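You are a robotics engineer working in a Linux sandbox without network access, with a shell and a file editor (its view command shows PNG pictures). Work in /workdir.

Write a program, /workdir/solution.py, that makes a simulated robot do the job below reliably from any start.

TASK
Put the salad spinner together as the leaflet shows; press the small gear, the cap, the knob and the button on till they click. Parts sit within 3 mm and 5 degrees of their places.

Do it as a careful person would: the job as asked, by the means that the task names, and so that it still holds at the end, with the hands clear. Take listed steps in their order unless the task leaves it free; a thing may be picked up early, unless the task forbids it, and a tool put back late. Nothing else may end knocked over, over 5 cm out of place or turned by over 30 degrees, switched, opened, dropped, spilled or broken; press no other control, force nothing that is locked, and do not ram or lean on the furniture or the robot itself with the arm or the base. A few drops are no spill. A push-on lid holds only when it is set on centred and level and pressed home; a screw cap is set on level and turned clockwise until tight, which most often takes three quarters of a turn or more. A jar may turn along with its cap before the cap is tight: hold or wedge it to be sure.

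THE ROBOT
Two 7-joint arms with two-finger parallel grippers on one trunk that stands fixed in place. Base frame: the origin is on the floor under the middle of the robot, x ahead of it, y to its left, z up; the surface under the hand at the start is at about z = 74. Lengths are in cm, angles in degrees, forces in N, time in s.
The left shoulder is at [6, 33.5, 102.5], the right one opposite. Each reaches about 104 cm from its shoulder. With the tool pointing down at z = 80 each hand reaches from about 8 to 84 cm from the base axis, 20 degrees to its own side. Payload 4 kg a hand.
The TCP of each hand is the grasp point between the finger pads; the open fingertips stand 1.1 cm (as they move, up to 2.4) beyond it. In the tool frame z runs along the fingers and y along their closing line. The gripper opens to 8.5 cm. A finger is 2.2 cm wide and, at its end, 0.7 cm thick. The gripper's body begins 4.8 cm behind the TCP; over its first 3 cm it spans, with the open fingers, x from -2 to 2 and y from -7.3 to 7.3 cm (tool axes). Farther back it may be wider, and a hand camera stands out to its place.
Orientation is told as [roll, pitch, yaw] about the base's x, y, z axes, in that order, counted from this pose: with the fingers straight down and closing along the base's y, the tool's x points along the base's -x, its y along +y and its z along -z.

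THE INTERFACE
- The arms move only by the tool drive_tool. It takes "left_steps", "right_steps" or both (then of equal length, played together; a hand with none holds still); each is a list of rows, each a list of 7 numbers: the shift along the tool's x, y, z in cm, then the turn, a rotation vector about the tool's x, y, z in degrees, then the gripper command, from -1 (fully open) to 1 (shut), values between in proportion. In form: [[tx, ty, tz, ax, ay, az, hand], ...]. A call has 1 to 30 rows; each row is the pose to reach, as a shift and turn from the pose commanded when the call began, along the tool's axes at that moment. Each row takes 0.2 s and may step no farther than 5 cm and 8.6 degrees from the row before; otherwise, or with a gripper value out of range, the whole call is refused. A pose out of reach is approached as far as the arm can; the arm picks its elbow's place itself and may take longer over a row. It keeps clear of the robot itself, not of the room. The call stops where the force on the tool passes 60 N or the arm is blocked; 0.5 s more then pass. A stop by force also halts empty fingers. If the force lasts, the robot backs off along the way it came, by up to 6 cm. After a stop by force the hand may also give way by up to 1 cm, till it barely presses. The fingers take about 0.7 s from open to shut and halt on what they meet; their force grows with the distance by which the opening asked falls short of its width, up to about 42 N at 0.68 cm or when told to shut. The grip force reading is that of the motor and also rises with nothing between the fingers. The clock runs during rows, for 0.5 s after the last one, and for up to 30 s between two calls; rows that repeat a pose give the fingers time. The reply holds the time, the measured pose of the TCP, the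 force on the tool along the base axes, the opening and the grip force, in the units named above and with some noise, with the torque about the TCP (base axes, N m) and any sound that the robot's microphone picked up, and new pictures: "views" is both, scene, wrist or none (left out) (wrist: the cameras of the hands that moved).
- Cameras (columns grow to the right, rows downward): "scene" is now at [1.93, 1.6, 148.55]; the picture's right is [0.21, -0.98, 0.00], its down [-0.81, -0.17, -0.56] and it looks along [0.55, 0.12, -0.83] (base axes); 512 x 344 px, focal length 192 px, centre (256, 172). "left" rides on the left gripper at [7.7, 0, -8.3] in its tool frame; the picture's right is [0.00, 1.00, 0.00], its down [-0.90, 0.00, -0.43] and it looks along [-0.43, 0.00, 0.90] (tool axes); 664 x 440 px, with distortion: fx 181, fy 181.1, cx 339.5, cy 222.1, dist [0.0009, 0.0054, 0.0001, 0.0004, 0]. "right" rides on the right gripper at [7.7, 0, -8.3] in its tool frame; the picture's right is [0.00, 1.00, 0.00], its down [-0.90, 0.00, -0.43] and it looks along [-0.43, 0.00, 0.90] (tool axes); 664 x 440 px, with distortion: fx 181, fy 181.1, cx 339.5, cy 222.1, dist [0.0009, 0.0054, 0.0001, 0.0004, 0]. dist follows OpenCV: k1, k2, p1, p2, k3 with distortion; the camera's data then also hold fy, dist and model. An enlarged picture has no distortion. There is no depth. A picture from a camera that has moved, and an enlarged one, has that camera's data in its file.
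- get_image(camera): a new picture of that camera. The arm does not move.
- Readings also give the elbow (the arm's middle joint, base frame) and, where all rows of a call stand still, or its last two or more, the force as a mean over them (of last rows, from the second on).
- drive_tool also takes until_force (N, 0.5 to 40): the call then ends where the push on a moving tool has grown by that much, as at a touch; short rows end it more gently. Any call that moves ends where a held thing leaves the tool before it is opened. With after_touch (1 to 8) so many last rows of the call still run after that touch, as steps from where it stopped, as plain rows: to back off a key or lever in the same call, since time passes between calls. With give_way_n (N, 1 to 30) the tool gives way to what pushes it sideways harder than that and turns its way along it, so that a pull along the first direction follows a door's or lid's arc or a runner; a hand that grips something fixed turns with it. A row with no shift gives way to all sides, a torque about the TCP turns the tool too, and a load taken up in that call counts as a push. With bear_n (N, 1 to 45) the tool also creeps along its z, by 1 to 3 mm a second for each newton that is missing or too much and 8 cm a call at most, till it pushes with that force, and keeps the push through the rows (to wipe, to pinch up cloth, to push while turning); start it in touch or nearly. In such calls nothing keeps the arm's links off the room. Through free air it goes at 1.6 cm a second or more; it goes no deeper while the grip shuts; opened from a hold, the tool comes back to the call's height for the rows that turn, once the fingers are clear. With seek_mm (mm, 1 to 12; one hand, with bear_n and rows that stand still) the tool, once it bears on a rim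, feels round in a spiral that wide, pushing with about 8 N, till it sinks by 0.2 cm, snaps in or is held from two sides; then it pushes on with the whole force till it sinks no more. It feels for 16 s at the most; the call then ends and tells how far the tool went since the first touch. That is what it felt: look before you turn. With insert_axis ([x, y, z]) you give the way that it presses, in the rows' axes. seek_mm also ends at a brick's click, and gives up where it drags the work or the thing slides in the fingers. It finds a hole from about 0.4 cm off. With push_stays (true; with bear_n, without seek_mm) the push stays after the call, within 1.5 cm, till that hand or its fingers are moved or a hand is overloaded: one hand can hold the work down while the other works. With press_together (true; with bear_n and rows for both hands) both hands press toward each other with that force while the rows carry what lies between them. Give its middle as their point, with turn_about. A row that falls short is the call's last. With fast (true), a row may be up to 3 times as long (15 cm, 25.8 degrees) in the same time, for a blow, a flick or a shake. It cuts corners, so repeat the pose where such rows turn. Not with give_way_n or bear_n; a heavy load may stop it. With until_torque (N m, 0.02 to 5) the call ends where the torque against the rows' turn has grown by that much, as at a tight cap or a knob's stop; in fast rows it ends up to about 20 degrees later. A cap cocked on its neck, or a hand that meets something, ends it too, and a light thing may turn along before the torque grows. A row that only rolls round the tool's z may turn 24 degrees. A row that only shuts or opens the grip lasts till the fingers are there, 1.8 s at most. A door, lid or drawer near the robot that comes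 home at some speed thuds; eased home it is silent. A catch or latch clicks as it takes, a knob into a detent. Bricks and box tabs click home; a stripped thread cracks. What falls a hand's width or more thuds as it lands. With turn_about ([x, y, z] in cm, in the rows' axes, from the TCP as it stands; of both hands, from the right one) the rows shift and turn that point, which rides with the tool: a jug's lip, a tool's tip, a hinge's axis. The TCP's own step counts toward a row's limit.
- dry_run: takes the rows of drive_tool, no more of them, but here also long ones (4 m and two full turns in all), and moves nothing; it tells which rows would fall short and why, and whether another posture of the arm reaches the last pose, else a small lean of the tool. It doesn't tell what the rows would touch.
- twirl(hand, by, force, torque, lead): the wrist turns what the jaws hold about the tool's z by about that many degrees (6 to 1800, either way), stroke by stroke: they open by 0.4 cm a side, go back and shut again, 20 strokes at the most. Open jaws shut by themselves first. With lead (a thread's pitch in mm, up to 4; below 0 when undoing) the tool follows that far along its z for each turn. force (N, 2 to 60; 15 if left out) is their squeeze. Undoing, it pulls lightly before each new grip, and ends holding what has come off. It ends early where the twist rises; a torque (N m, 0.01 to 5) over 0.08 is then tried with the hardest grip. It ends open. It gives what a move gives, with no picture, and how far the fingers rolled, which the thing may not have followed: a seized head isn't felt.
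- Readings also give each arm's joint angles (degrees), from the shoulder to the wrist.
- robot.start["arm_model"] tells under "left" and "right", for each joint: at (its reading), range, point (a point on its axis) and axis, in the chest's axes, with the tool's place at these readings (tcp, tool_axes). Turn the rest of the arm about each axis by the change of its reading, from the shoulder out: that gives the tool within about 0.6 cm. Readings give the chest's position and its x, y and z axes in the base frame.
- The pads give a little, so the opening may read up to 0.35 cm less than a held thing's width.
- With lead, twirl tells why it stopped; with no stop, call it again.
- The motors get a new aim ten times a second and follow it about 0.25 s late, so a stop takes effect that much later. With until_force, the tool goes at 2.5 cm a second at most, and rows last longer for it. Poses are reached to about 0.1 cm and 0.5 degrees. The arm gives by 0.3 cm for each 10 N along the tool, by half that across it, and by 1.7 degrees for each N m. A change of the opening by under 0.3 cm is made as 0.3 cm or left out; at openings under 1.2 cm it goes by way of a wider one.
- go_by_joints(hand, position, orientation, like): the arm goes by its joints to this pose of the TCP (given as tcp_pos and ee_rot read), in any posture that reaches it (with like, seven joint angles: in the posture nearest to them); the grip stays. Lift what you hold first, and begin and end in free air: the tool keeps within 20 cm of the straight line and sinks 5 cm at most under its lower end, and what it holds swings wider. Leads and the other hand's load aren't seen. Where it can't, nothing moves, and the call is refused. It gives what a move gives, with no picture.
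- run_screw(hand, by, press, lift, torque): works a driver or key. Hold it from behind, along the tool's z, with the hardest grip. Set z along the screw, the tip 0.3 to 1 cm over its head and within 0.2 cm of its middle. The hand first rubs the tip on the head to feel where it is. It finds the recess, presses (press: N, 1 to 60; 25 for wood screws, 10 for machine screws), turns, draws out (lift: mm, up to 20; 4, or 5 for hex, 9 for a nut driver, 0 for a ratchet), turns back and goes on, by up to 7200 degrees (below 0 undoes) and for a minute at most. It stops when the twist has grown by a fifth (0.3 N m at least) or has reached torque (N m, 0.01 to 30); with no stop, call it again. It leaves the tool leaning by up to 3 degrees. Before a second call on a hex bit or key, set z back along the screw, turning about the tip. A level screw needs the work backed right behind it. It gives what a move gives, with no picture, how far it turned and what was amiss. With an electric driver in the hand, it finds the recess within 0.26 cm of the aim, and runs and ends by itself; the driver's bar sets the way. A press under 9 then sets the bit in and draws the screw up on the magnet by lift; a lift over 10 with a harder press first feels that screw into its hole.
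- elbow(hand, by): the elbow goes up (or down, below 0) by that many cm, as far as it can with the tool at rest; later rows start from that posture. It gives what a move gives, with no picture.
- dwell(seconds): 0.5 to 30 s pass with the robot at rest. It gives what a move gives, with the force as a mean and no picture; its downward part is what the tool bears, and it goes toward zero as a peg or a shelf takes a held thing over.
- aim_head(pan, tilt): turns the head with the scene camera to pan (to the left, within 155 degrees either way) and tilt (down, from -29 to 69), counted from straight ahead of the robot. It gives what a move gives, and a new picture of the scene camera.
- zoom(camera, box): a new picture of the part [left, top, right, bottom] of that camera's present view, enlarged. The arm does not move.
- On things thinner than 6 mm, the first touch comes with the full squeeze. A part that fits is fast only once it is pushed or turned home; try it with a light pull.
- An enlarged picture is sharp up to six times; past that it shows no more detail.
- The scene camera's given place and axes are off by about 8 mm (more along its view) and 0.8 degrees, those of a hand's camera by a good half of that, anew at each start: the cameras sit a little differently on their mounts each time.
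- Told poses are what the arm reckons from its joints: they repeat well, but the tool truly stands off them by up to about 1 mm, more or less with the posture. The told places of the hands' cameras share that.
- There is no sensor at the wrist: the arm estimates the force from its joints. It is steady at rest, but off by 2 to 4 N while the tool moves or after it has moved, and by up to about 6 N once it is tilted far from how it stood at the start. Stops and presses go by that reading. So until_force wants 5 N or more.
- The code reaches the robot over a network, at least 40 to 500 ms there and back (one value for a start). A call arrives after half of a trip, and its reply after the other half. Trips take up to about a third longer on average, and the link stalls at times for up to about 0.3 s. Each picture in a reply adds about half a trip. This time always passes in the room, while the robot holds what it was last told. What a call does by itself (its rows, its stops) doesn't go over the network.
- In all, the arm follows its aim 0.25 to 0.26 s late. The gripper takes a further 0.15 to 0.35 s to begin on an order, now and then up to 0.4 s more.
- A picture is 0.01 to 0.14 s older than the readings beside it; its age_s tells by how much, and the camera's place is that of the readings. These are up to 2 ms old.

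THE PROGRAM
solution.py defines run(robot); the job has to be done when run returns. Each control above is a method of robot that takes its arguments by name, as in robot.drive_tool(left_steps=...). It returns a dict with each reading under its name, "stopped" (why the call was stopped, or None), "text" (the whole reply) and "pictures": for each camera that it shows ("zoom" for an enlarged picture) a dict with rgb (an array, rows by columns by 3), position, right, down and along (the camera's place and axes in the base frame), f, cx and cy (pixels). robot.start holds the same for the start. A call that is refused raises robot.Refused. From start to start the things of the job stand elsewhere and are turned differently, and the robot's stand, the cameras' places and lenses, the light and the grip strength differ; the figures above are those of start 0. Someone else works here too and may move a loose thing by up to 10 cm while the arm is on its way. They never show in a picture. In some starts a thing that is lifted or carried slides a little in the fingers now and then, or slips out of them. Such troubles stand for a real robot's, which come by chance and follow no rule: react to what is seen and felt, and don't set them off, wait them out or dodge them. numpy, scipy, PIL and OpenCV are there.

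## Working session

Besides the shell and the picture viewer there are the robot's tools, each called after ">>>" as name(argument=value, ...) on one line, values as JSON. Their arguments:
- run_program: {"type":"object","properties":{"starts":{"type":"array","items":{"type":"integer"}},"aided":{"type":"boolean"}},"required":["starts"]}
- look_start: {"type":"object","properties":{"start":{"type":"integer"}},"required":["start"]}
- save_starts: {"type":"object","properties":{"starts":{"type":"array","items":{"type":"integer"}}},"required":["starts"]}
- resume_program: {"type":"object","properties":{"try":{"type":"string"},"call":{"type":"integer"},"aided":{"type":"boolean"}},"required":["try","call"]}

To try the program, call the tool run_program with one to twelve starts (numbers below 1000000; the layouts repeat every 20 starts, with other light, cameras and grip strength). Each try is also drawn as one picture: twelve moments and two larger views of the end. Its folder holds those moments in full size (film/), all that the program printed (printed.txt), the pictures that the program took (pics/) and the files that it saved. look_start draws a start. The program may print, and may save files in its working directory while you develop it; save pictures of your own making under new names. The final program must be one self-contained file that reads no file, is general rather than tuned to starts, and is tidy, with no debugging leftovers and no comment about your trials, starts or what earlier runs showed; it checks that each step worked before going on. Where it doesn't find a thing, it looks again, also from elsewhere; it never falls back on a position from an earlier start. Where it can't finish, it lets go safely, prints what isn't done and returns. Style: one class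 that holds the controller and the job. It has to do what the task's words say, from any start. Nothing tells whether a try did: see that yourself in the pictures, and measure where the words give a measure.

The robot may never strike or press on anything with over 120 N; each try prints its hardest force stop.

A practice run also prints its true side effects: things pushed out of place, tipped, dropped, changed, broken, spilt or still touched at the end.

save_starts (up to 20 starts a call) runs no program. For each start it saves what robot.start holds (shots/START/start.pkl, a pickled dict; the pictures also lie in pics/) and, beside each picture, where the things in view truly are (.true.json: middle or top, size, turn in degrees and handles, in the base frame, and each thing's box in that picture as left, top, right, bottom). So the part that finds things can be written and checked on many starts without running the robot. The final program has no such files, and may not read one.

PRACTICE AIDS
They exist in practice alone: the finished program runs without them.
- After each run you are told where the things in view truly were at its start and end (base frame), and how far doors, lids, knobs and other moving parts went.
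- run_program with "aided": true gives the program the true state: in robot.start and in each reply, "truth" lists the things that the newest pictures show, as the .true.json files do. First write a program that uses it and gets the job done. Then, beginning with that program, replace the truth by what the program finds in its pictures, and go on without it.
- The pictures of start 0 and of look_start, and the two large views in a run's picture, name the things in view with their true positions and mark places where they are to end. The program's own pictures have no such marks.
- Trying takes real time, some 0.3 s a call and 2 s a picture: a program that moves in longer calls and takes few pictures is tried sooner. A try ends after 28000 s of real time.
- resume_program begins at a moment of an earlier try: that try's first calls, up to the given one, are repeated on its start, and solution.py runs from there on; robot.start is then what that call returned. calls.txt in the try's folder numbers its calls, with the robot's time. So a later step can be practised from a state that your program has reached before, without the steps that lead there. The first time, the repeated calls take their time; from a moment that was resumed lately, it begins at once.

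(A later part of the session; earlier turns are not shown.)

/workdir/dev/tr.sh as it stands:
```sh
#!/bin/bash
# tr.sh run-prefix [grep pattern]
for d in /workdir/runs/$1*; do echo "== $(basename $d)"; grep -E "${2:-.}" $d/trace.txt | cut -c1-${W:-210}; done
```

```bash
cd /workdir; W=170 dev/tr.sh 011 '^[0-9]+ . end|survey' | awk '!/survey/ || !s[FILENAME NR>0 ? c : c]++ {print} /^==/{c++}'; echo; grep -nE "MISHAP|cover|held lid" runs/011_start111/trace.txt | sed -n 3,22p | cut -c1-190; echo; grep -E "MISHAP|cover|held lid" runs/011_start113/trace.txt | sed -n 8,24p | cut -c1-190
```

```text
== 011_start104
8 r survey bowl:3/0.5 baske:3/1.7 cover:1/1.3 lid:2/1.5 small:3/0.7 large:3/0.9 cap:3/0.0 knob:3/0.3 butto:3/0.6 leaf 76.0
392 r end 971s robot t 889.5 {'drive_tool': 747, 'go_by_joints': 45, 'aim_head': 2, 'zoom': 103, 'dry_run': 6}
== 011_start106
8 r survey bowl:3/0.7 baske:3/1.8 cover:1/2.0 lid:2/1.6 small:3/0.5 large:3/0.8 cap:3/0.6 knob:3/0.6 butto:3/0.6 leaf 77.0
764 l end 2041s robot t 1660.4 {'drive_tool': 1603, 'go_by_joints': 72, 'aim_head': 9, 'zoom': 211, 'dry_run': 14}
== 011_start107
8 r survey bowl:3/1.9 baske:3/3.1 cover:1/1.5 lid:2/3.1 small:3/2.3 large:3/2.0 cap:3/2.4 knob:3/2.3 butto:3/2.3 leaf 62.0
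943 r end 2325s robot t 1820.5 {'drive_tool': 1811, 'go_by_joints': 73, 'aim_head': 5, 'zoom': 206, 'dry_run': 24}
== 011_start110
8 r survey bowl:3/0.9 baske:3/1.3 cover:1/0.3 lid:2/2.6 small:3/103.3 large:3/1.3 cap:3/1.2 knob:3/0.5 butto:3/1.3 leaf 77.0
705 l end 1521s robot t 1417.3 {'drive_tool': 1138, 'go_by_joints': 68, 'aim_head': 6, 'zoom': 201, 'dry_run': 11}
== 011_start111
8 r survey bowl:3/0.8 baske:3/1.3 cover:1/0.9 lid:2/0.9 small:3/0.4 large:3/101.5 cap:3/0.4 knob:3/0.6 butto:3/0.5 leaf 67.0
473 r end 1067s robot t 925.2 {'drive_tool': 864, 'go_by_joints': 42, 'aim_head': 2, 'zoom': 118, 'dry_run': 9}
== 011_start113
8 r survey bowl:3/1.5 baske:3/1.3 cover:1/2.1 lid:2/2.3 small:3/1.0 large:3/1.2 cap:3/1.3 knob:3/0.8 butto:3/1.3 leaf 64.0
562 r end 1341s robot t 1095.9 {'drive_tool': 1113, 'go_by_joints': 45, 'aim_head': 2, 'zoom': 132, 'dry_run': 9}

8:47 l fit_large cover [55.06 20.1  74.  ] t0.0 y0 sup 0.95 842/870 st0.02 err [-0.04 -0.    0.  ] T0 mount [-0.01  0.03  0.45] [ 0.08 -0.34  0.58]
21:93 l scan cover [[56.3, 19.7, 74.0]] [55.1, 20.1, 74.7]
22:98 l fit_large cover [55.07 20.11 73.99] t0.1 y0 sup 0.96 307/315 st0.01 err [-0.03  0.01 -0.01] T0 
23:99 l plan cover seat pick [ 55.  20.  77.   0.  -0. 120.] put [54. -1. 86.  0.  0. 54.] tips [0.   0.   0.42] 0.5s 1 dry
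24:103 l here cover [55.07 20.09 74.  ] t0.1 y-0 sup 0.95 168/177 st0.00 err [-0.03 -0.01  0.  ] T0 d [ 0.02  0.01 -0.01] w 4.2
27:115 l held cover [53.83 -1.43 88.4 ] t0.3 y-66 sup 0.88 129/147 st0.00 err [ 0.03 -0.03  0.  ] T0 d [-0.03 -0.11  0.01] w 2.87
29:126 l fit_large cover [53.68 -1.37 83.07] t0.1 y-66 sup 0.88 291/329 st0.02 err [-0.02  0.03 -0.03] T0 
30:126 l seated? cover [-0.    0.08 -0.01] tilt 0.1
36:150 r fit_large cover [53.8  -1.75 82.8 ] t2.7 y-66 sup 0.09 37/170 st0.00 err [ 0.13 -0.36 -0.3 ] T0 
37:152 r scan cover [] [53.7, -1.4, 83.8]
38:152 r MISHAP RuntimeError: the cover was not found @ ['fit_on', 'bring', 'set_on', 'locate_base', 'search'] [4.7, 48.9, -48.1, 63.8, 34.5, 80.6, 76.6]
39:155 r held lid [ 56.63 -37.62  76.95] t0.1 y-180 sup 0.88 305/346 st0.00 err [-0.17  0.08 -0.  ] T0 d [ 0.   -0.09  0.04] w 1.19
46:184 r fit_large cover [53.75 -0.71 83.16] t3.9 y-66 sup 0.11 53/178 st0.00 err [0.09 0.72 0.06] T0 
47:186 r scan cover [] [53.7, -1.4, 83.8]
48:186 r MISHAP RuntimeError: the cover was not found @ ['fit_on', 'bring', 'set_on', 'locate_base', 'search'] [4.4, 48.8, -48.2, 64.3, 34.4, 80.2, 76.6]
49:189 r held lid [ 56.73 -37.67  76.89] t0.2 y-180 sup 0.89 306/344 st0.00 err [-0.17  0.03 -0.06] T0 d [-0.02 -0.08  0.02] w 1.19
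56:217 r fit_large cover [53.54 -1.26 83.1 ] t0.1 y-66 sup 0.16 73/189 st0.01 err [-0.16  0.14 -0.  ] T0 
57:219 r scan cover [] [53.7, -1.4, 83.8]
58:219 r MISHAP RuntimeError: the cover was not found @ ['fit_on', 'bring', 'set_on', 'locate_base', 'search'] [4.7, 49.1, -48.4, 63.9, 34.9, 80.4, 76.4]
59:222 r held lid [ 56.73 -37.6   77.  ] t0.3 y180 sup 0.90 304/340 st0.00 err [-0.18  0.1  -0.05] T0 d [-0.03 -0.09  0.02] w 1.19

110 l held cover [51.67 22.49 88.41] t0.2 y-74 sup 0.88 126/142 st0.00 err [-0.03 -0.02  0.01] T0 d [ 0.02 -0.01 -0.03] w 2.89
120 l fit_large cover [51.57 22.49 83.08] t0.2 y-74 sup 0.85 299/334 st0.03 err [-0.03 -0.01 -0.02] T0 
120 l seated? cover [0.   0.01 0.03] tilt 0.2
144 r fit_large cover [51.04 22.76 83.89] t10.1 y-74 sup 0.12 48/245 st0.01 err [-0.44  0.27  0.78] T0 
147 r scan cover [[52.3, 23.4, 83.1]] [51.6, 22.5, 83.8]
151 r fit_large cover [51.72 22.53 83.12] t0.1 y0 sup 0.69 204/271 st0.05 err [0.12 0.02 0.02] T0 
156 r fit_large cover [51.28 22.45 83.23] t7.6 y-0 sup 0.11 33/203 st0.01 err [-0.23 -0.02  0.13] T0 
156 r MISHAP RuntimeError: the cover could not be measured @ ['fit_on', 'bring', 'set_on', 'locate_base'] [58.7, 54.4, -18.0, 34.5, 14.4, 92.0, -47.8]
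159 r held lid [ 60.27 -17.93  76.88] t1.7 y-65 sup 0.81 291/359 st0.00 err [0.1  0.02 0.03] T2 d [0.01 0.12 0.07] w 1.19
188 r fit_large cover [51.15 22.59 83.54] t9.3 y0 sup 0.14 41/232 st0.01 err [-0.34  0.08  0.43] T0 
191 r scan cover [[52.3, 23.2, 83.1]] [51.6, 22.5, 83.8]
196 r fit_large cover [51.65 22.55 83.21] t0.3 y0 sup 0.85 184/214 st0.04 err [0.05 0.05 0.11] T0 
201 r fit_large cover [51.75 22.62 83.27] t0.3 y-0 sup 0.00 78/119 st0.00 err [0.15 0.12 0.17] T0 
201 r MISHAP RuntimeError: the cover could not be measured @ ['fit_on', 'bring', 'set_on', 'locate_base'] [30.2, 47.7, -23.5, 55.6, 17.4, 79.6, -28.8]
231 r fit_large cover [51.65 22.63 83.2 ] t0.2 y0 sup 0.16 111/242 st0.01 err [0.05 0.13 0.1 ] T0 
234 r scan cover [[52.1, 23.2, 83.2]] [51.6, 22.5, 83.8]
239 r fit_large cover [51.74 22.55 83.16] t0.2 y0 sup 0.85 178/207 st0.00 err [0.14 0.05 0.06] T0 
```

```bash
cd /workdir && ls && wc -l src/*.py && cat dev/build.sh && cat src/a_head.py && cat src/b_shapes.py
```

```text
__pycache__
dev
lay.py
pics
runs
shots
solution.py
src
start0
   34 src/a_head.py
  106 src/b_shapes.py
  204 src/c_geom.py
  257 src/d_fit.py
  197 src/e_find.py
  167 src/m_motion.py
  197 src/n_seeing.py
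  316 src/p_job.py
    4 src/z_run.py
 1482 total
#!/bin/bash
# build.sh [extra dev files] -> solution.py
cd /workdir; cat src/[a-y]_*.py > solution.py
if [ $# -eq 0 ]; then cat src/z_*.py >> solution.py; else for f in "$@"; do echo >> solution.py; cat dev/$f >> solution.py; done; fi
python3 -m py_compile solution.py
"""Assemble the salad spinner: basket, cover, lid, two gears, cap, knob and button.

Every part is modelled as a few solids of revolution.  A part is first found by its colour or its
rings, then measured by fitting the model's edges to enlarged pictures of the hand cameras.
Lengths are in cm, forces in N.  A tool pose is [x, y, z, roll, pitch, yaw] with angles in degrees.
"""
import itertools
from collections import namedtuple
from types import SimpleNamespace

import cv2
import numpy as np
from scipy.spatial.transform import Rotation

Frame = namedtuple("Frame", "R p")

# ---------------------------------------------------------------------------------------- robot
TABLE = 74.0
UP = np.array([0.0, 0.0, 1.0])
TOOL_DOWN = np.diag([-1.0, 1.0, -1.0])
SHOULDER = {"left": np.array([6.0, 33.5]), "right": np.array([6.0, -33.5])}
SIDE = {"left": 1.0, "right": -1.0}
SHOULDER_HEIGHT = 102.5
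UPPER_ARM, FOREARM, WRIST_TO_TCP = 42.0, 31.4, 31.0
WRIST_RANGE = (26.5, 71.3)
REST_POSE = {hand: np.array([43, 59 * side, 104, 0, 0, 125 * side]) for hand, side in SIDE.items()}
REST_JOINTS = [-60, 25, -39, 82, 15, 79, 76]
FULL_OPENING = 8.5
PAD_HALF_WIDTH = 1.1
PAD_LENGTH = 3.8
MAX_ZOOM = 6.0
MAP_BORDER = 110
MAP_SCALE = 4

# ---------------------------------------------------------------------------------------- parts
BLANK, ROUND, SHARP = range(3)


def lathe(*profile, at=0.0, clear=False):
    """A solid of revolution about the vertical through (at, 0).

    The profile lists (radius, height) with the material on its left.  A ROUND corner shows only
    as an outline, a BLANK one gives no usable edge.  A clear solid hides nothing.
    """
    kinds = np.array([(*corner, SHARP)[2] if corner[0] else BLANK for corner in profile])
    return SimpleNamespace(corners=np.array([corner[:2] for corner in profile], float), kinds=kinds,
                           at=np.array([at, 0.0, 0.0]), clear=clear)


POST_X, SOCKET_X, PIN_X = 5.0, -5.5, 2.65
SHAPES = {
    "bowl": [
        lathe((1.8, 0.4, BLANK), (1.8, 0.9), (0.45, 0.9), (0.45, 1.98), (0.15, 2.28), (0, 2.28)),
        lathe((5.8, 0), (6.8, 0, BLANK), (6.8, 0.45), (9.2, 10.6), (8.9, 10.6), clear=True)],
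    "basket": [
        lathe((0, 0), (6.0, 0), (7.78, 8.0), (7.46, 8.0), (5.8, 0.6, BLANK), (1.1, 0.6, BLANK),
              (1.1, 7.56), (0.5, 7.56), (0.5, 11.2), (0.3, 11.4), (0, 11.4))],
    "cover": [
        lathe((0.57, 0, BLANK), (7.9, 0, BLANK), (7.9, 0.25), (1.5, 0.25), (1.5, 1.4), (0.57, 1.4),
              (0.57, 0, BLANK))],
    "lid": [
        lathe((0.6, 0.8, BLANK), (8.8, 0.8, BLANK), (9.6, 0.8), (9.6, 2.3), (9.25, 2.3),
              (9.25, 1.1), (0.6, 1.1), (0.6, 0.8, BLANK)),
        lathe((0.6, 1.1), (0.6, 3.75), (0.45, 3.9), (0, 3.9), at=POST_X),
        lathe((1.4, 1.1), (1.4, 1.8), (1.04, 1.8), (1.04, 1.1), (0, 1.1), at=SOCKET_X)],
    "large gear": [
        lathe((0.65, 0, BLANK), (3.8, 0, BLANK), (3.8, 0.8, BLANK), (1.35, 0.8), (1.35, 1.8),
              (0.65, 1.8), (0.65, 0, BLANK)),
        lathe((0.4, 0.8), (0.4, 2.15), (0.25, 2.3), (0, 2.3), at=PIN_X)],
    "small gear": [
        lathe((0, 1.3), (0.565, 1.3, BLANK), (0.565, 0), (1.15, 0, BLANK), (1.15, 0.8, BLANK),
              (0.95, 0.8), (0.95, 1.94, ROUND), (0.89, 2.04), (0, 2.1))],
    "cap": [
        lathe((0, 1.0), (0.645, 1.0, BLANK), (0.645, 0.1), (0.745, 0), (1.1, 0),
              (1.1, 1.3, ROUND), (1.04, 1.44), (0, 1.5))],
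    "knob": [
        lathe((0, 1.5), (0.445, 1.5, BLANK), (0.445, 0.1), (0.545, 0), (1.05, 0),
              (1.05, 3.18, ROUND), (0.985, 3.34), (0, 3.4))],
    "button": [
        lathe((0, 0), (0.9, 0), (1.0, 0.1), (1.0, 1.95, ROUND), (0.93, 2.11, ROUND),
              (0.84, 2.18, ROUND), (0, 2.2))],
}

# A part shows as a patch of its colour with this radius at this height.
Part = namedtuple("Part", "colour patch patch_height radius height")
PARTS = {
    "bowl": Part("white", 1.5, 0.9, 9.2, 10.6),
    "basket": Part("grey", 8.3, 4.8, 7.8, 11.4),
    "cover": Part("yellow", 7.0, 0.3, 7.9, 1.4),
    "lid": Part("green", 8.5, 1.7, 9.6, 3.9),
    "small gear": Part("white", 1.0, 1.9, 1.3, 2.1),
    "large gear": Part("white", 3.3, 1.5, 3.9, 2.3),
    "cap": Part("black", 1.1, 1.2, 1.1, 1.5),
    "knob": Part("green", 1.3, 1.4, 1.05, 3.4),
    "button": Part("red", 1.1, 1.4, 1.0, 2.2),
}

# The upright cylinder of each part that the pads take; the fingertips stay above its low end.
Band = namedtuple("Band", "x radius low high")
BANDS = {
    "basket": Band(0, 0.5, 8.4, 11.2),
    "cover": Band(0, 1.5, 0.42, 1.4),
    "lid": Band(POST_X, 0.6, 1.35, 3.75),
    "small gear": Band(0, 0.95, 0.95, 1.95),
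    "large gear": Band(0, 1.35, 0.95, 1.8),
    "cap": Band(0, 1.1, 0.25, 1.35),
    "knob": Band(0, 1.05, 0.8, 3.2),
    "button": Band(0, 1.0, 0.88, 2.0),
}

# The leaflet's steps: the part below, the seat on it and how deep the two go into each other.
Step = namedtuple("Step", "base seat depth clicks")
STEPS = {
    "basket": Step("bowl", (0, 0, 1.0), 1.3, False),
    "cover": Step("basket", (0, 0, 8.05), 3.35, False),
    "lid": Step("cover", (0, 0, 0.75), 1.8, False),
    "small gear": Step("lid", (0, 0, 1.1), 1.42, True),
    "large gear": Step("lid", (POST_X, 0, 1.1), 2.8, False),
    "cap": Step("large gear", (0, 0, 1.8), 1.0, True),
    "knob": Step("large gear", (PIN_X, 0, 0.8), 1.5, True),
    "button": Step("lid", (SOCKET_X, 0, 1.1), 0.7, True),
}
CRANK_ANGLE = -60.0
PRESS_LIMIT = 52.0


def surface_points(shape, spacing):
    points = []
    for solid in shape:
        for a, b in zip(solid.corners[:-1], solid.corners[1:]):
            for radius, height in np.linspace(a, b, int(np.linalg.norm(b - a) / spacing) + 2):
                angle = np.linspace(0, 2 * np.pi, int(2 * np.pi * radius / spacing) + 2)[1:]
                points.append(solid.at + np.column_stack(
                    [radius * np.cos(angle), radius * np.sin(angle), np.full(len(angle), height)]))
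    return np.vstack(points)


SURFACES = {name: surface_points(SHAPES[name], 0.6 if part.radius > 5 else 0.25)
            for name, part in PARTS.items()}
```

```bash
cd /workdir && cat src/c_geom.py src/d_fit.py
```

```text
# ------------------------------------------------------------------------------------- geometry
def unit(v):
    return np.asarray(v, float) / np.linalg.norm(v)


def wrap(angle):
    return (angle + 180.0) % 360.0 - 180.0


def heading(degrees):
    return np.array([np.cos(np.radians(degrees)), np.sin(np.radians(degrees)), 0.0])


def azimuth(v):
    return np.degrees(np.arctan2(v[1], v[0]))


def angle_between(a, b):
    return np.degrees(np.arccos(np.clip(np.dot(unit(a), unit(b)), -1.0, 1.0)))


def turn(rotvec):
    return cv2.Rodrigues(np.asarray(rotvec, float))[0]


def turn_z(degrees):
    return turn(UP * np.radians(degrees))


def turn_onto(a, b):
    """The smallest rotation that takes direction a to direction b."""
    axis = np.cross(a, b)
    if np.linalg.norm(axis) < 1e-9:
        axis = np.cross(a, [0.6, 0.8, 0.0])
    return turn(unit(axis) * np.radians(angle_between(a, b)))


def upright(x, y, z, yaw=0.0):
    return Frame(turn_z(yaw), np.array([x, y, z], float))


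def compose(a, b):
    return Frame(a.R @ b.R, a.p + a.R @ b.p)


def inverse(a):
    return Frame(a.R.T, -a.R.T @ a.p)


def place(frame, points):
    return np.asarray(points, float) @ frame.R.T + frame.p


def local(frame, points):
    return (np.asarray(points, float) - frame.p) @ frame.R


def tilt_of(frame):
    return angle_between(frame.R[:, 2], UP)


def moved(frame, shift):
    return Frame(frame.R, frame.p + shift)


def middle_of(name, frame):
    return place(frame, [0, 0, PARTS[name].height / 2])


def frame_about(name, middle, axis):
    return Frame(turn_onto(UP, axis), middle - unit(axis) * PARTS[name].height / 2)


def lowest_point(name, frame):
    return place(frame, SURFACES[name])[:, 2].min()


def is_small(name):
    return PARTS[name].radius < 2


def tool_frame(pose):
    R = Rotation.from_euler("xyz", pose[3:], degrees=True).as_matrix() @ TOOL_DOWN
    return Frame(R, np.array(pose[:3], float))


def tip_depth(opening):
    """How far the fingertips stand beyond the TCP."""
    return np.sqrt(5.71 ** 2 - (opening / 2 - 0.5) ** 2) - 3.21


def hand_boxes(opening):
    """The hand as boxes [low corner, high corner] in the tool frame; the pads come first."""
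    y, z = opening / 2, tip_depth(opening)
    layers = [(PAD_HALF_WIDTH, y, y + 0.72, z - PAD_LENGTH, z),
              (1.0, y, y + 1.35, z - 4.3, z - 0.6),
              (1.5, y, y + 3.3, z - 6.5, z - 4.2),
              (1.9, y, min(y + 5.5, 7.5), -9.5, z - 6.5)]
    boxes = []
    for half, inner, outer, back, front in layers:
        boxes += [[(-half, inner, back), (half, outer, front)],
                  [(-half, -outer, back), (half, -inner, front)]]
    boxes += [[(-2.0, -4.2, -10.0), (2.0, 4.2, -4.8)],
              [(-3.8, -3.8, -16.0), (3.8, 3.8, -10.0)],
              [(6.2, -1.4, -11.6), (9.8, 1.4, -8.2)],
              [(3.0, -4.8, -17.5), (8.0, 4.8, -13.7)],
              [(-4.7, -4.7, -35.0), (4.7, 4.7, -16.0)]]
    return np.array(boxes, float)


def hand_corners(opening):
    """The corners of the hand's boxes, eight to a box."""
    boxes = hand_boxes(opening)
    return np.stack([boxes[:, [i, j, k], [0, 1, 2]] for i, j, k in np.ndindex(2, 2, 2)], axis=1)


def hand_gap(tool, opening, points, enough=4.0):
    """The distance from the hand to the nearest of the points."""
    boxes, q = hand_boxes(opening), local(tool, points)
    q = q[np.all((q > boxes.min(axis=(0, 1)) - enough) & (q < boxes.max(axis=(0, 1)) + enough), axis=1)]
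    outside = np.maximum(np.maximum(boxes[:, 0] - q[:, None], q[:, None] - boxes[:, 1]), 0)
    return float(np.sqrt((outside ** 2).sum(axis=2).min(initial=enough ** 2)))


def part_gap(name, frame, points):
    """The distance from the cylinder round a part to the nearest of the points."""
    x, y, z = local(frame, points).T
    radial = np.maximum(np.hypot(x, y) - PARTS[name].radius, 0)
    axial = np.maximum(np.maximum(-z, z - PARTS[name].height), 0)
    return float(np.hypot(radial, axial).min())


def wrist_of(hand, tool):
    """The wrist's place as seen from the shoulder."""
    return tool.p - WRIST_TO_TCP * tool.R[:, 2] - [*SHOULDER[hand], SHOULDER_HEIGHT]


def twist_of(hand, tool):
    """How far the tool is turned outward from the wrist's stop, where the camera faces the shoulder."""
    yaw = azimuth(tool.R[:, 1]) - 90
    return 150 + wrap(SIDE[hand] * (yaw - azimuth(wrist_of(hand, tool))) - 150)


def reaches(hand, tool):
    """Whether the arm can hold the tool there with its elbow up."""
    wrist = wrist_of(hand, tool)
    span, along = np.linalg.norm(wrist), unit(wrist)
    if not WRIST_RANGE[0] < span < WRIST_RANGE[1]:
        return False
    share = (UPPER_ARM ** 2 - FOREARM ** 2 + span ** 2) / (2 * span)
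    elbow = share * along + np.sqrt(UPPER_ARM ** 2 - share ** 2) * unit(UP - along[2] * along)
    return angle_between(wrist - elbow, tool.R[:, 2]) < 106 and 20 < twist_of(hand, tool) < 290


def pose_of(hand, tool):
    """The tool frame as a pose, with its yaw in the turn that the wrist can reach there."""
    roll, pitch, yaw = Rotation.from_matrix(tool.R @ TOOL_DOWN).as_euler("xyz", degrees=True)
    about = azimuth(wrist_of(hand, tool)) + SIDE[hand] * twist_of(hand, tool)
    return np.array([*tool.p, roll, pitch, about + wrap(yaw - about)])


def raised(hand, pose, height):
    """The pose at another height, drawn toward the shoulder if the arm is too short for it."""
    pose = np.array([*pose[:2], height, *pose[3:]])
    wrist = wrist_of(hand, tool_frame(pose))
    longest = np.sqrt(max(WRIST_RANGE[1] ** 2 - wrist[2] ** 2, 0))
    pose[:2] -= unit(wrist[:2]) * max(np.linalg.norm(wrist[:2]) - longest, 0)
    return pose


def between(poses, step, degrees):
    """Poses along the straight lines through the given ones, without the first."""
    path = []
    for a, b in zip(poses[:-1], poses[1:]):
        count = max(np.linalg.norm((b - a)[:3]) / step, np.abs((b - a)[3:]).sum() / degrees)
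        path += list(np.linspace(a, b, int(count) + 2)[1:])
    return path


def grasps(name, pitch, spin):
    """Tool frames on the part, in its frame, with the length of each pad's hold; deepest first.

    The fingers lean from the part's axis by pitch and close across the heading spin.
    """
    band, R = BANDS[name], tool_frame([0, 0, 0, 0, pitch, spin]).R
    corner = PAD_HALF_WIDTH * abs(R[2, 0])
    outward = np.sign(np.sin(np.radians(pitch))) * -heading(spin)
    if abs(pitch) < 40:
        low, beyond = band.low + corner, [0.0]
    else:
        low, beyond = corner + (0.2 if name != "small gear" else band.low), [0.7, 0.55, 0.4, 0.25, 0.1]
    heights = np.arange(low, band.high, 0.15)
    if abs(pitch) > 90:
        heights = np.arange(PARTS[name].height - 0.2 - corner, 0, -0.15)
    line = np.arange(band.low if name == "small gear" else min(band.low, 0.15), band.high, 0.05)
    axis = np.column_stack([np.full(len(line), band.x), 0 * line, line])
    for height in heights:
        for overshoot in beyond:
            tips = Frame(R, np.array([band.x, 0, height]) + overshoot * outward)
            x, _, z = local(tips, axis).T
            hold = 0.05 * np.count_nonzero((np.abs(x) < PAD_HALF_WIDTH - 0.1) & (z < -0.05))
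            yield moved(tips, -R[:, 2] * tip_depth(2 * band.radius)), hold


# ------------------------------------------------------------------------- fitting model edges
def aimed(view, mount):
    """The view with its told place and axes corrected by the mount's error."""
    return SimpleNamespace(**{**vars(view), "eye": view.told_eye + view.told_axes.T @ mount[3:],
                              "axes": turn(mount[:3]) @ view.told_axes})


def project(view, points):
    q = (np.asarray(points, float) - view.eye) @ view.axes.T
    return q[..., :2] / np.maximum(q[..., 2:], 1e-3) * view.f + view.centre


def ray(view, pixel):
    return unit(np.append((np.asarray(pixel) - view.centre) / view.f, 1.0) @ view.axes)


def in_picture(view, pixels, margin=4):
    return np.all((pixels > margin) & (pixels < view.size - 1 - margin), axis=-1)


def behind_solids(points, eye, shape):
    """Which points the shape hides from the eye, all in the shape's frame."""
    hidden = np.zeros(len(points), bool)
    dx, dy, dz = (eye - points).T[:, :, None]
    for solid in shape:
        if solid.clear:
            continue
        x, y, z = (points - solid.at).T[:, :, None]
        (r0, z0), (r1, z1) = solid.corners[:-1].T, solid.corners[1:].T
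        with np.errstate(all="ignore"):
            t = (z0 - z) / dz
            r = np.hypot(x + t * dx, y + t * dy)
            hit = (z0 == z1) & (t > 0) & (t < 1) & ((r - r0) * (r - r1) < 0)
            slope = (r1 - r0) / (z1 - z0)
            radius, growth = r0 + slope * (z - z0), slope * dz
            a, b = dx * dx + dy * dy - growth ** 2, x * dx + y * dy - radius * growth
            root = np.sqrt(b * b - a * (x * x + y * y - radius ** 2))
            for t in ((-b - root) / a, (-b + root) / a):
                hit |= (t > 0) & (t < 1) & ((z + t * dz - z0) * (z + t * dz - z1) < 0)
        hidden |= hit.any(axis=1)
    return hidden


def behind_hand(view, points, margin=0.04):
    """Which points the camera's own gripper hides."""
    if view.tool is None:
        return np.zeros(len(points), bool)
    boxes = hand_boxes(view.opening)[:-3]
    eye = local(view.tool, view.eye)
    way = (local(view.tool, points) - eye)[:, None, :]
    with np.errstate(all="ignore"):
        low, high = (boxes[:, 0] - margin - eye) / way, (boxes[:, 1] + margin - eye) / way
    enter, leave = np.minimum(low, high).max(axis=2), np.maximum(low, high).min(axis=2)
    return np.any((enter < leave) & (leave > 0) & (enter < 1), axis=1)


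def model_edges(shape, eye, spacing):
    """Points and tangents along the rings and outlines that the shape shows to the eye."""
    points, tangents, normals = [], [], []

    def add(solid, radius, height, angle, tangent, normal):
        c, s = np.cos(angle), np.sin(angle)
        points.append(np.column_stack([radius * c, radius * s, height + 0 * c]) + solid.at)
        tangents.append(np.column_stack([tangent[0] * c - tangent[1] * s,
                                         tangent[0] * s + tangent[1] * c, tangent[2] + 0 * c]))
        normals.append(np.column_stack([normal[0] * c, normal[0] * s, normal[1] + 0 * c]))

    for solid in shape:
        steps = np.diff(solid.corners, axis=0)
        lengths = np.linalg.norm(steps, axis=1)
        outward = steps[:, ::-1] * [1, -1] / lengths[:, None]
        e = eye - solid.at
        for i in np.flatnonzero(solid.kinds):
            radius, height = solid.corners[i]
            count = int(np.clip(2 * np.pi * radius / spacing, 14, 140))
            angle = (np.arange(count) + 0.5) * 2 * np.pi / count
            before, after = outward[i - 1] if i else [0, 0.5], outward[min(i, len(steps) - 1)]
            if solid.kinds[i] == ROUND:
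                way = np.column_stack([e[0] * np.cos(angle) + e[1] * np.sin(angle) - radius,
                                       np.full(count, e[2] - height)])
                angle = angle[(way @ before) * (way @ after) < 0]
            add(solid, radius, height, angle, (0, 1, 0), unit(before + after))
        for i in np.flatnonzero((solid.kinds[1:] != BLANK) & (outward[:, 0] > 0.2)):
            cosine = ((outward[i] @ solid.corners[i] - outward[i, 1] * e[2])
                      / (outward[i, 0] * np.hypot(e[0], e[1]) + 1e-9))
            count = int(min(lengths[i] * np.hypot(e[0], e[1]) / np.linalg.norm(e) / spacing, 40))
            if abs(cosine) < 1 and count:
                line = solid.corners[i] + np.outer((np.arange(count) + 0.5) / count, steps[i])
                for sign in (-1, 1):
                    angle = np.full(count, np.arctan2(e[1], e[0]) + sign * np.arccos(cosine))
                    add(solid, *line.T, angle, (steps[i, 0], 0, steps[i, 1]), outward[i])
    points, tangents, normals = np.vstack(points), np.vstack(tangents), np.vstack(normals)
    seen = ~behind_solids(points + 0.012 * normals, eye, shape)
    return points[seen], tangents[seen]


def in_sight(view, points, others):
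    """Which points the view shows, with other shapes standing about."""
    seen = in_picture(view, project(view, points)) & ~behind_hand(view, points)
    for shape, frame in others:
        seen &= ~behind_solids(local(frame, points), local(frame, view.eye), shape)
    return seen


def expected_edges(view, shape, frame, others=(), spacing=7):
    """Where the shape's edges should show: points in its frame, pixels and normals."""
    eye = local(frame, view.eye)
    points, tangents = model_edges(shape, eye, spacing * np.linalg.norm(eye) / view.f)
    world = place(frame, points)
    pixels = project(view, world)
    along = project(view, world + 0.01 * tangents @ frame.R.T) - pixels
    normals = along[:, ::-1] * [1, -1] / (np.linalg.norm(along, axis=1)[:, None] + 1e-12)
    seen = in_sight(view, world, others)
    return points[seen], pixels[seen], normals[seen]


def nearest_edges(view, pixels, normals, window):
    """Offset along each normal to the likeliest edge in the picture, and its weight."""
    if not len(pixels):
        return np.zeros(0), np.zeros(0)
    steps = np.arange(-int(window) - 2, int(window) + 3)
    across = normals[:, ::-1] * [-1, 1]
    profile = 0.0
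    for side in (-2, 0, 2):
        line = (pixels + side * across)[:, None, :] + steps[:, None] * normals[:, None, :]
        profile = profile + cv2.remap(view.image, line.astype(np.float32), None, cv2.INTER_LINEAR,
                                      borderMode=cv2.BORDER_REPLICATE) / 3
    slope = np.linalg.norm(profile[:, 2:] - profile[:, :-2], axis=2) / 2
    a, b, c = slope[:, :-2], slope[:, 1:-1], slope[:, 2:]
    peak = (b > a) & (b >= c)
    offsets = steps[2:-2] + np.where(peak, 0.5 * (a - c) / np.minimum(a - 2 * b + c, -1e-6), 0)
    weights = np.where(peak, b ** 3 / (b ** 3 + view.faint ** 3), 0)
    best = np.argmax(weights * np.exp(-0.5 * (offsets / (0.6 * window)) ** 2), axis=1)
    rows = np.arange(len(best))
    return offsets[rows, best], weights[rows, best]


def edge_maps(view):
    """How much each pixel looks like an edge, for eight directions of the edge's normal."""
    if not view.maps:
        gx, gy = (cv2.Sobel(view.image, cv2.CV_32F, *order) / 8 for order in ((1, 0), (0, 1)))
        for k in range(8):
            c, s = float(np.cos(k * np.pi / 8)), float(np.sin(k * np.pi / 8))
            power, cross = ((gx * c + gy * s) ** 2).sum(axis=2), ((gy * c - gx * s) ** 2).sum(axis=2)
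            edge = cv2.GaussianBlur(power / (power + 4 * cross + 3 * view.faint ** 2), (0, 0), 1.3)
            view.maps.append(np.pad(edge - cv2.GaussianBlur(edge, (0, 0), 5), MAP_BORDER))
    return view.maps


def shift_scores(view, pixels, normals, reach):
    """For each shift in the picture, how well the expected edges then lie on real ones."""
    maps = edge_maps(view)
    directions = np.round(np.arctan2(normals[:, 1], normals[:, 0]) * 8 / np.pi).astype(int) % 8
    size = 2 * reach + 1
    total = np.zeros((size, size), np.float32)
    for (u, v), k in zip(np.round(pixels).astype(int) + MAP_BORDER - reach, directions):
        total += maps[k][v:v + size, u:u + size]
    return total


def slide_and_scale(view, pixels, normals, leeway):
    """The expected edges, laid best on real ones; leeway is the doubt as a share of the range."""
    if not len(pixels):
        return pixels
    reach = min(int(leeway * view.f) + 1, MAP_BORDER - 20)
    offsets = pixels - pixels.mean(axis=0)
    radius = np.linalg.norm(offsets, axis=1).max() + 1e-6
    steps = min(int(0.7 * leeway * radius / 2 + 0.5), 6)
    best, found = -np.inf, pixels
    for growth in np.arange(-steps, steps + 1) * 2 / radius:
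        scores = shift_scores(view, pixels + growth * offsets, normals, reach)
        if scores.max() > best:
            v, u = np.unravel_index(np.argmax(scores), scores.shape)
            best, found = scores.max(), pixels + growth * offsets + [u - reach, v - reach]
    return found


def fit_shape(views, shape, guess, spread, search=0.0, others=(), mount=None, windows=(5, 4, 3, 3, 2)):
    """Fit the shape's frame to the edges in the views.

    spread gives how far the guess may be off: along x, y, z in cm, in tilt and in spin in degrees.
    search (cm) first slides the model over each picture.  With mount, the camera's mounting error
    is fitted too.  Each view may be off by the small error of the arm's own reckoning.
    The result's support is the share of the expected edges that the worst view confirms.
    """
    pivot = np.array([0.0, 0.0, np.mean([s.corners[:, 1].mean() for s in shape])])
    start = place(guess, pivot)
    mount_spread = [1e-7] * 6 if mount is None else [0.012] * 3 + [0.6] * 3
    prior = np.concatenate([spread[:3], np.radians([spread[3], spread[3], spread[4]]), mount_spread,
                            [0.03 if len(views) > 1 else 1e-5] * (3 * len(views))])
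    state = np.zeros(len(prior))

    def unpack():
        R = guess.R @ turn([state[3], state[4], 0]) @ turn([0, 0, state[5]])
        cameras = [aimed(v, v.mount if mount is None else mount + state[6:12]) for v in views]
        for k, camera in enumerate(cameras):
            camera.eye = camera.eye + state[12 + 3 * k:15 + 3 * k]
        return Frame(R, start + state[:3] - R @ pivot), cameras

    for window in ([0, 0] if search else []) + list(windows):
        frame, cameras = unpack()
        matches = []
        for camera in cameras:
            points, pixels, normals = expected_edges(camera, shape, frame, others)
            if window:
                offsets, weights = nearest_edges(camera, pixels, normals, window)
                found = pixels + offsets[:, None] * normals
            else:
                leeway = search / np.linalg.norm(start - camera.eye)
                found = slide_and_scale(camera, pixels, normals, leeway)
                weights = np.ones(len(pixels))
            matches.append((points, found, normals, weights * 60 / max(len(points), 60)))
        for _ in range(3):
            frame, cameras = unpack()
            normal_matrix, gradient = np.diag(prior ** -2.0), state / prior ** 2
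            for k, (camera, (points, found, normals, weights)) in enumerate(zip(cameras, matches)):
                world = place(frame, points)
                q = (world - camera.eye) @ camera.axes.T
                error = ((project(camera, world) - found) * normals).sum(axis=1)
                g = np.column_stack([normals, -(normals * q[:, :2]).sum(axis=1) / q[:, 2]])
                g *= camera.f / q[:, 2:]
                G = g @ camera.axes
                J = np.zeros((len(points), len(state)))
                J[:, :3], J[:, 12 + 3 * k:15 + 3 * k] = G, -G
                moment = np.cross(world - start - state[:3], G)
                J[:, 3:6] = moment @ np.column_stack([guess.R[:, :2], frame.R[:, 2]])
                J[:, 6:9], J[:, 9:12] = np.cross(q, g), -G @ camera.told_axes.T
                w = weights / (1 + (3 * error / (window or 60)) ** 2) / (1 if window else 25)
                normal_matrix += J.T @ (J * w[:, None])
                gradient += J.T @ (w * error)
            state -= np.linalg.solve(normal_matrix, gradient)
    frame, cameras = unpack()
    confirmed, counts = [], []
    for camera in cameras:
        _, pixels, normals = expected_edges(camera, shape, frame, others)
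        offsets, weights = nearest_edges(camera, pixels, normals, 2.5)
        confirmed.append(float((weights * np.exp(-0.5 * (offsets / 0.9) ** 2)).sum()))
        counts.append(len(pixels))
    return SimpleNamespace(frame=frame, mount=None if mount is None else mount + state[6:12],
                           support=min(c / max(n, 12) for c, n in zip(confirmed, counts)),
                           confirmed=sum(confirmed), expected=sum(counts), cameras=cameras,
                           strain=float(np.abs(state[12:]).max()))


def make_view(picture, mount, tool, opening):
    """A picture made ready for measuring, with its camera and the gripper that it may show."""
    u, _, vt = np.linalg.svd(np.array([picture["right"], picture["down"], picture["along"]], float))
    rgb = picture["rgb"].astype(np.float32)
    image = cv2.GaussianBlur(255 * (rgb / 255) ** 0.75, (0, 0), 0.9)
    grain = float(np.median(np.linalg.norm(image[:, 2:] - image[:, :-2], axis=2))) / 2
    view = SimpleNamespace(rgb=rgb, image=image, faint=0.8 + 1.5 * grain, maps=[], f=picture["f"],
                           centre=np.array([picture["cx"], picture["cy"]]) - 0.5, mount=mount,
                           told_eye=np.array(picture["position"], float), told_axes=u @ vt,
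                           size=np.array(rgb.shape[1::-1]), tool=tool, opening=opening)
    return aimed(view, mount)
```

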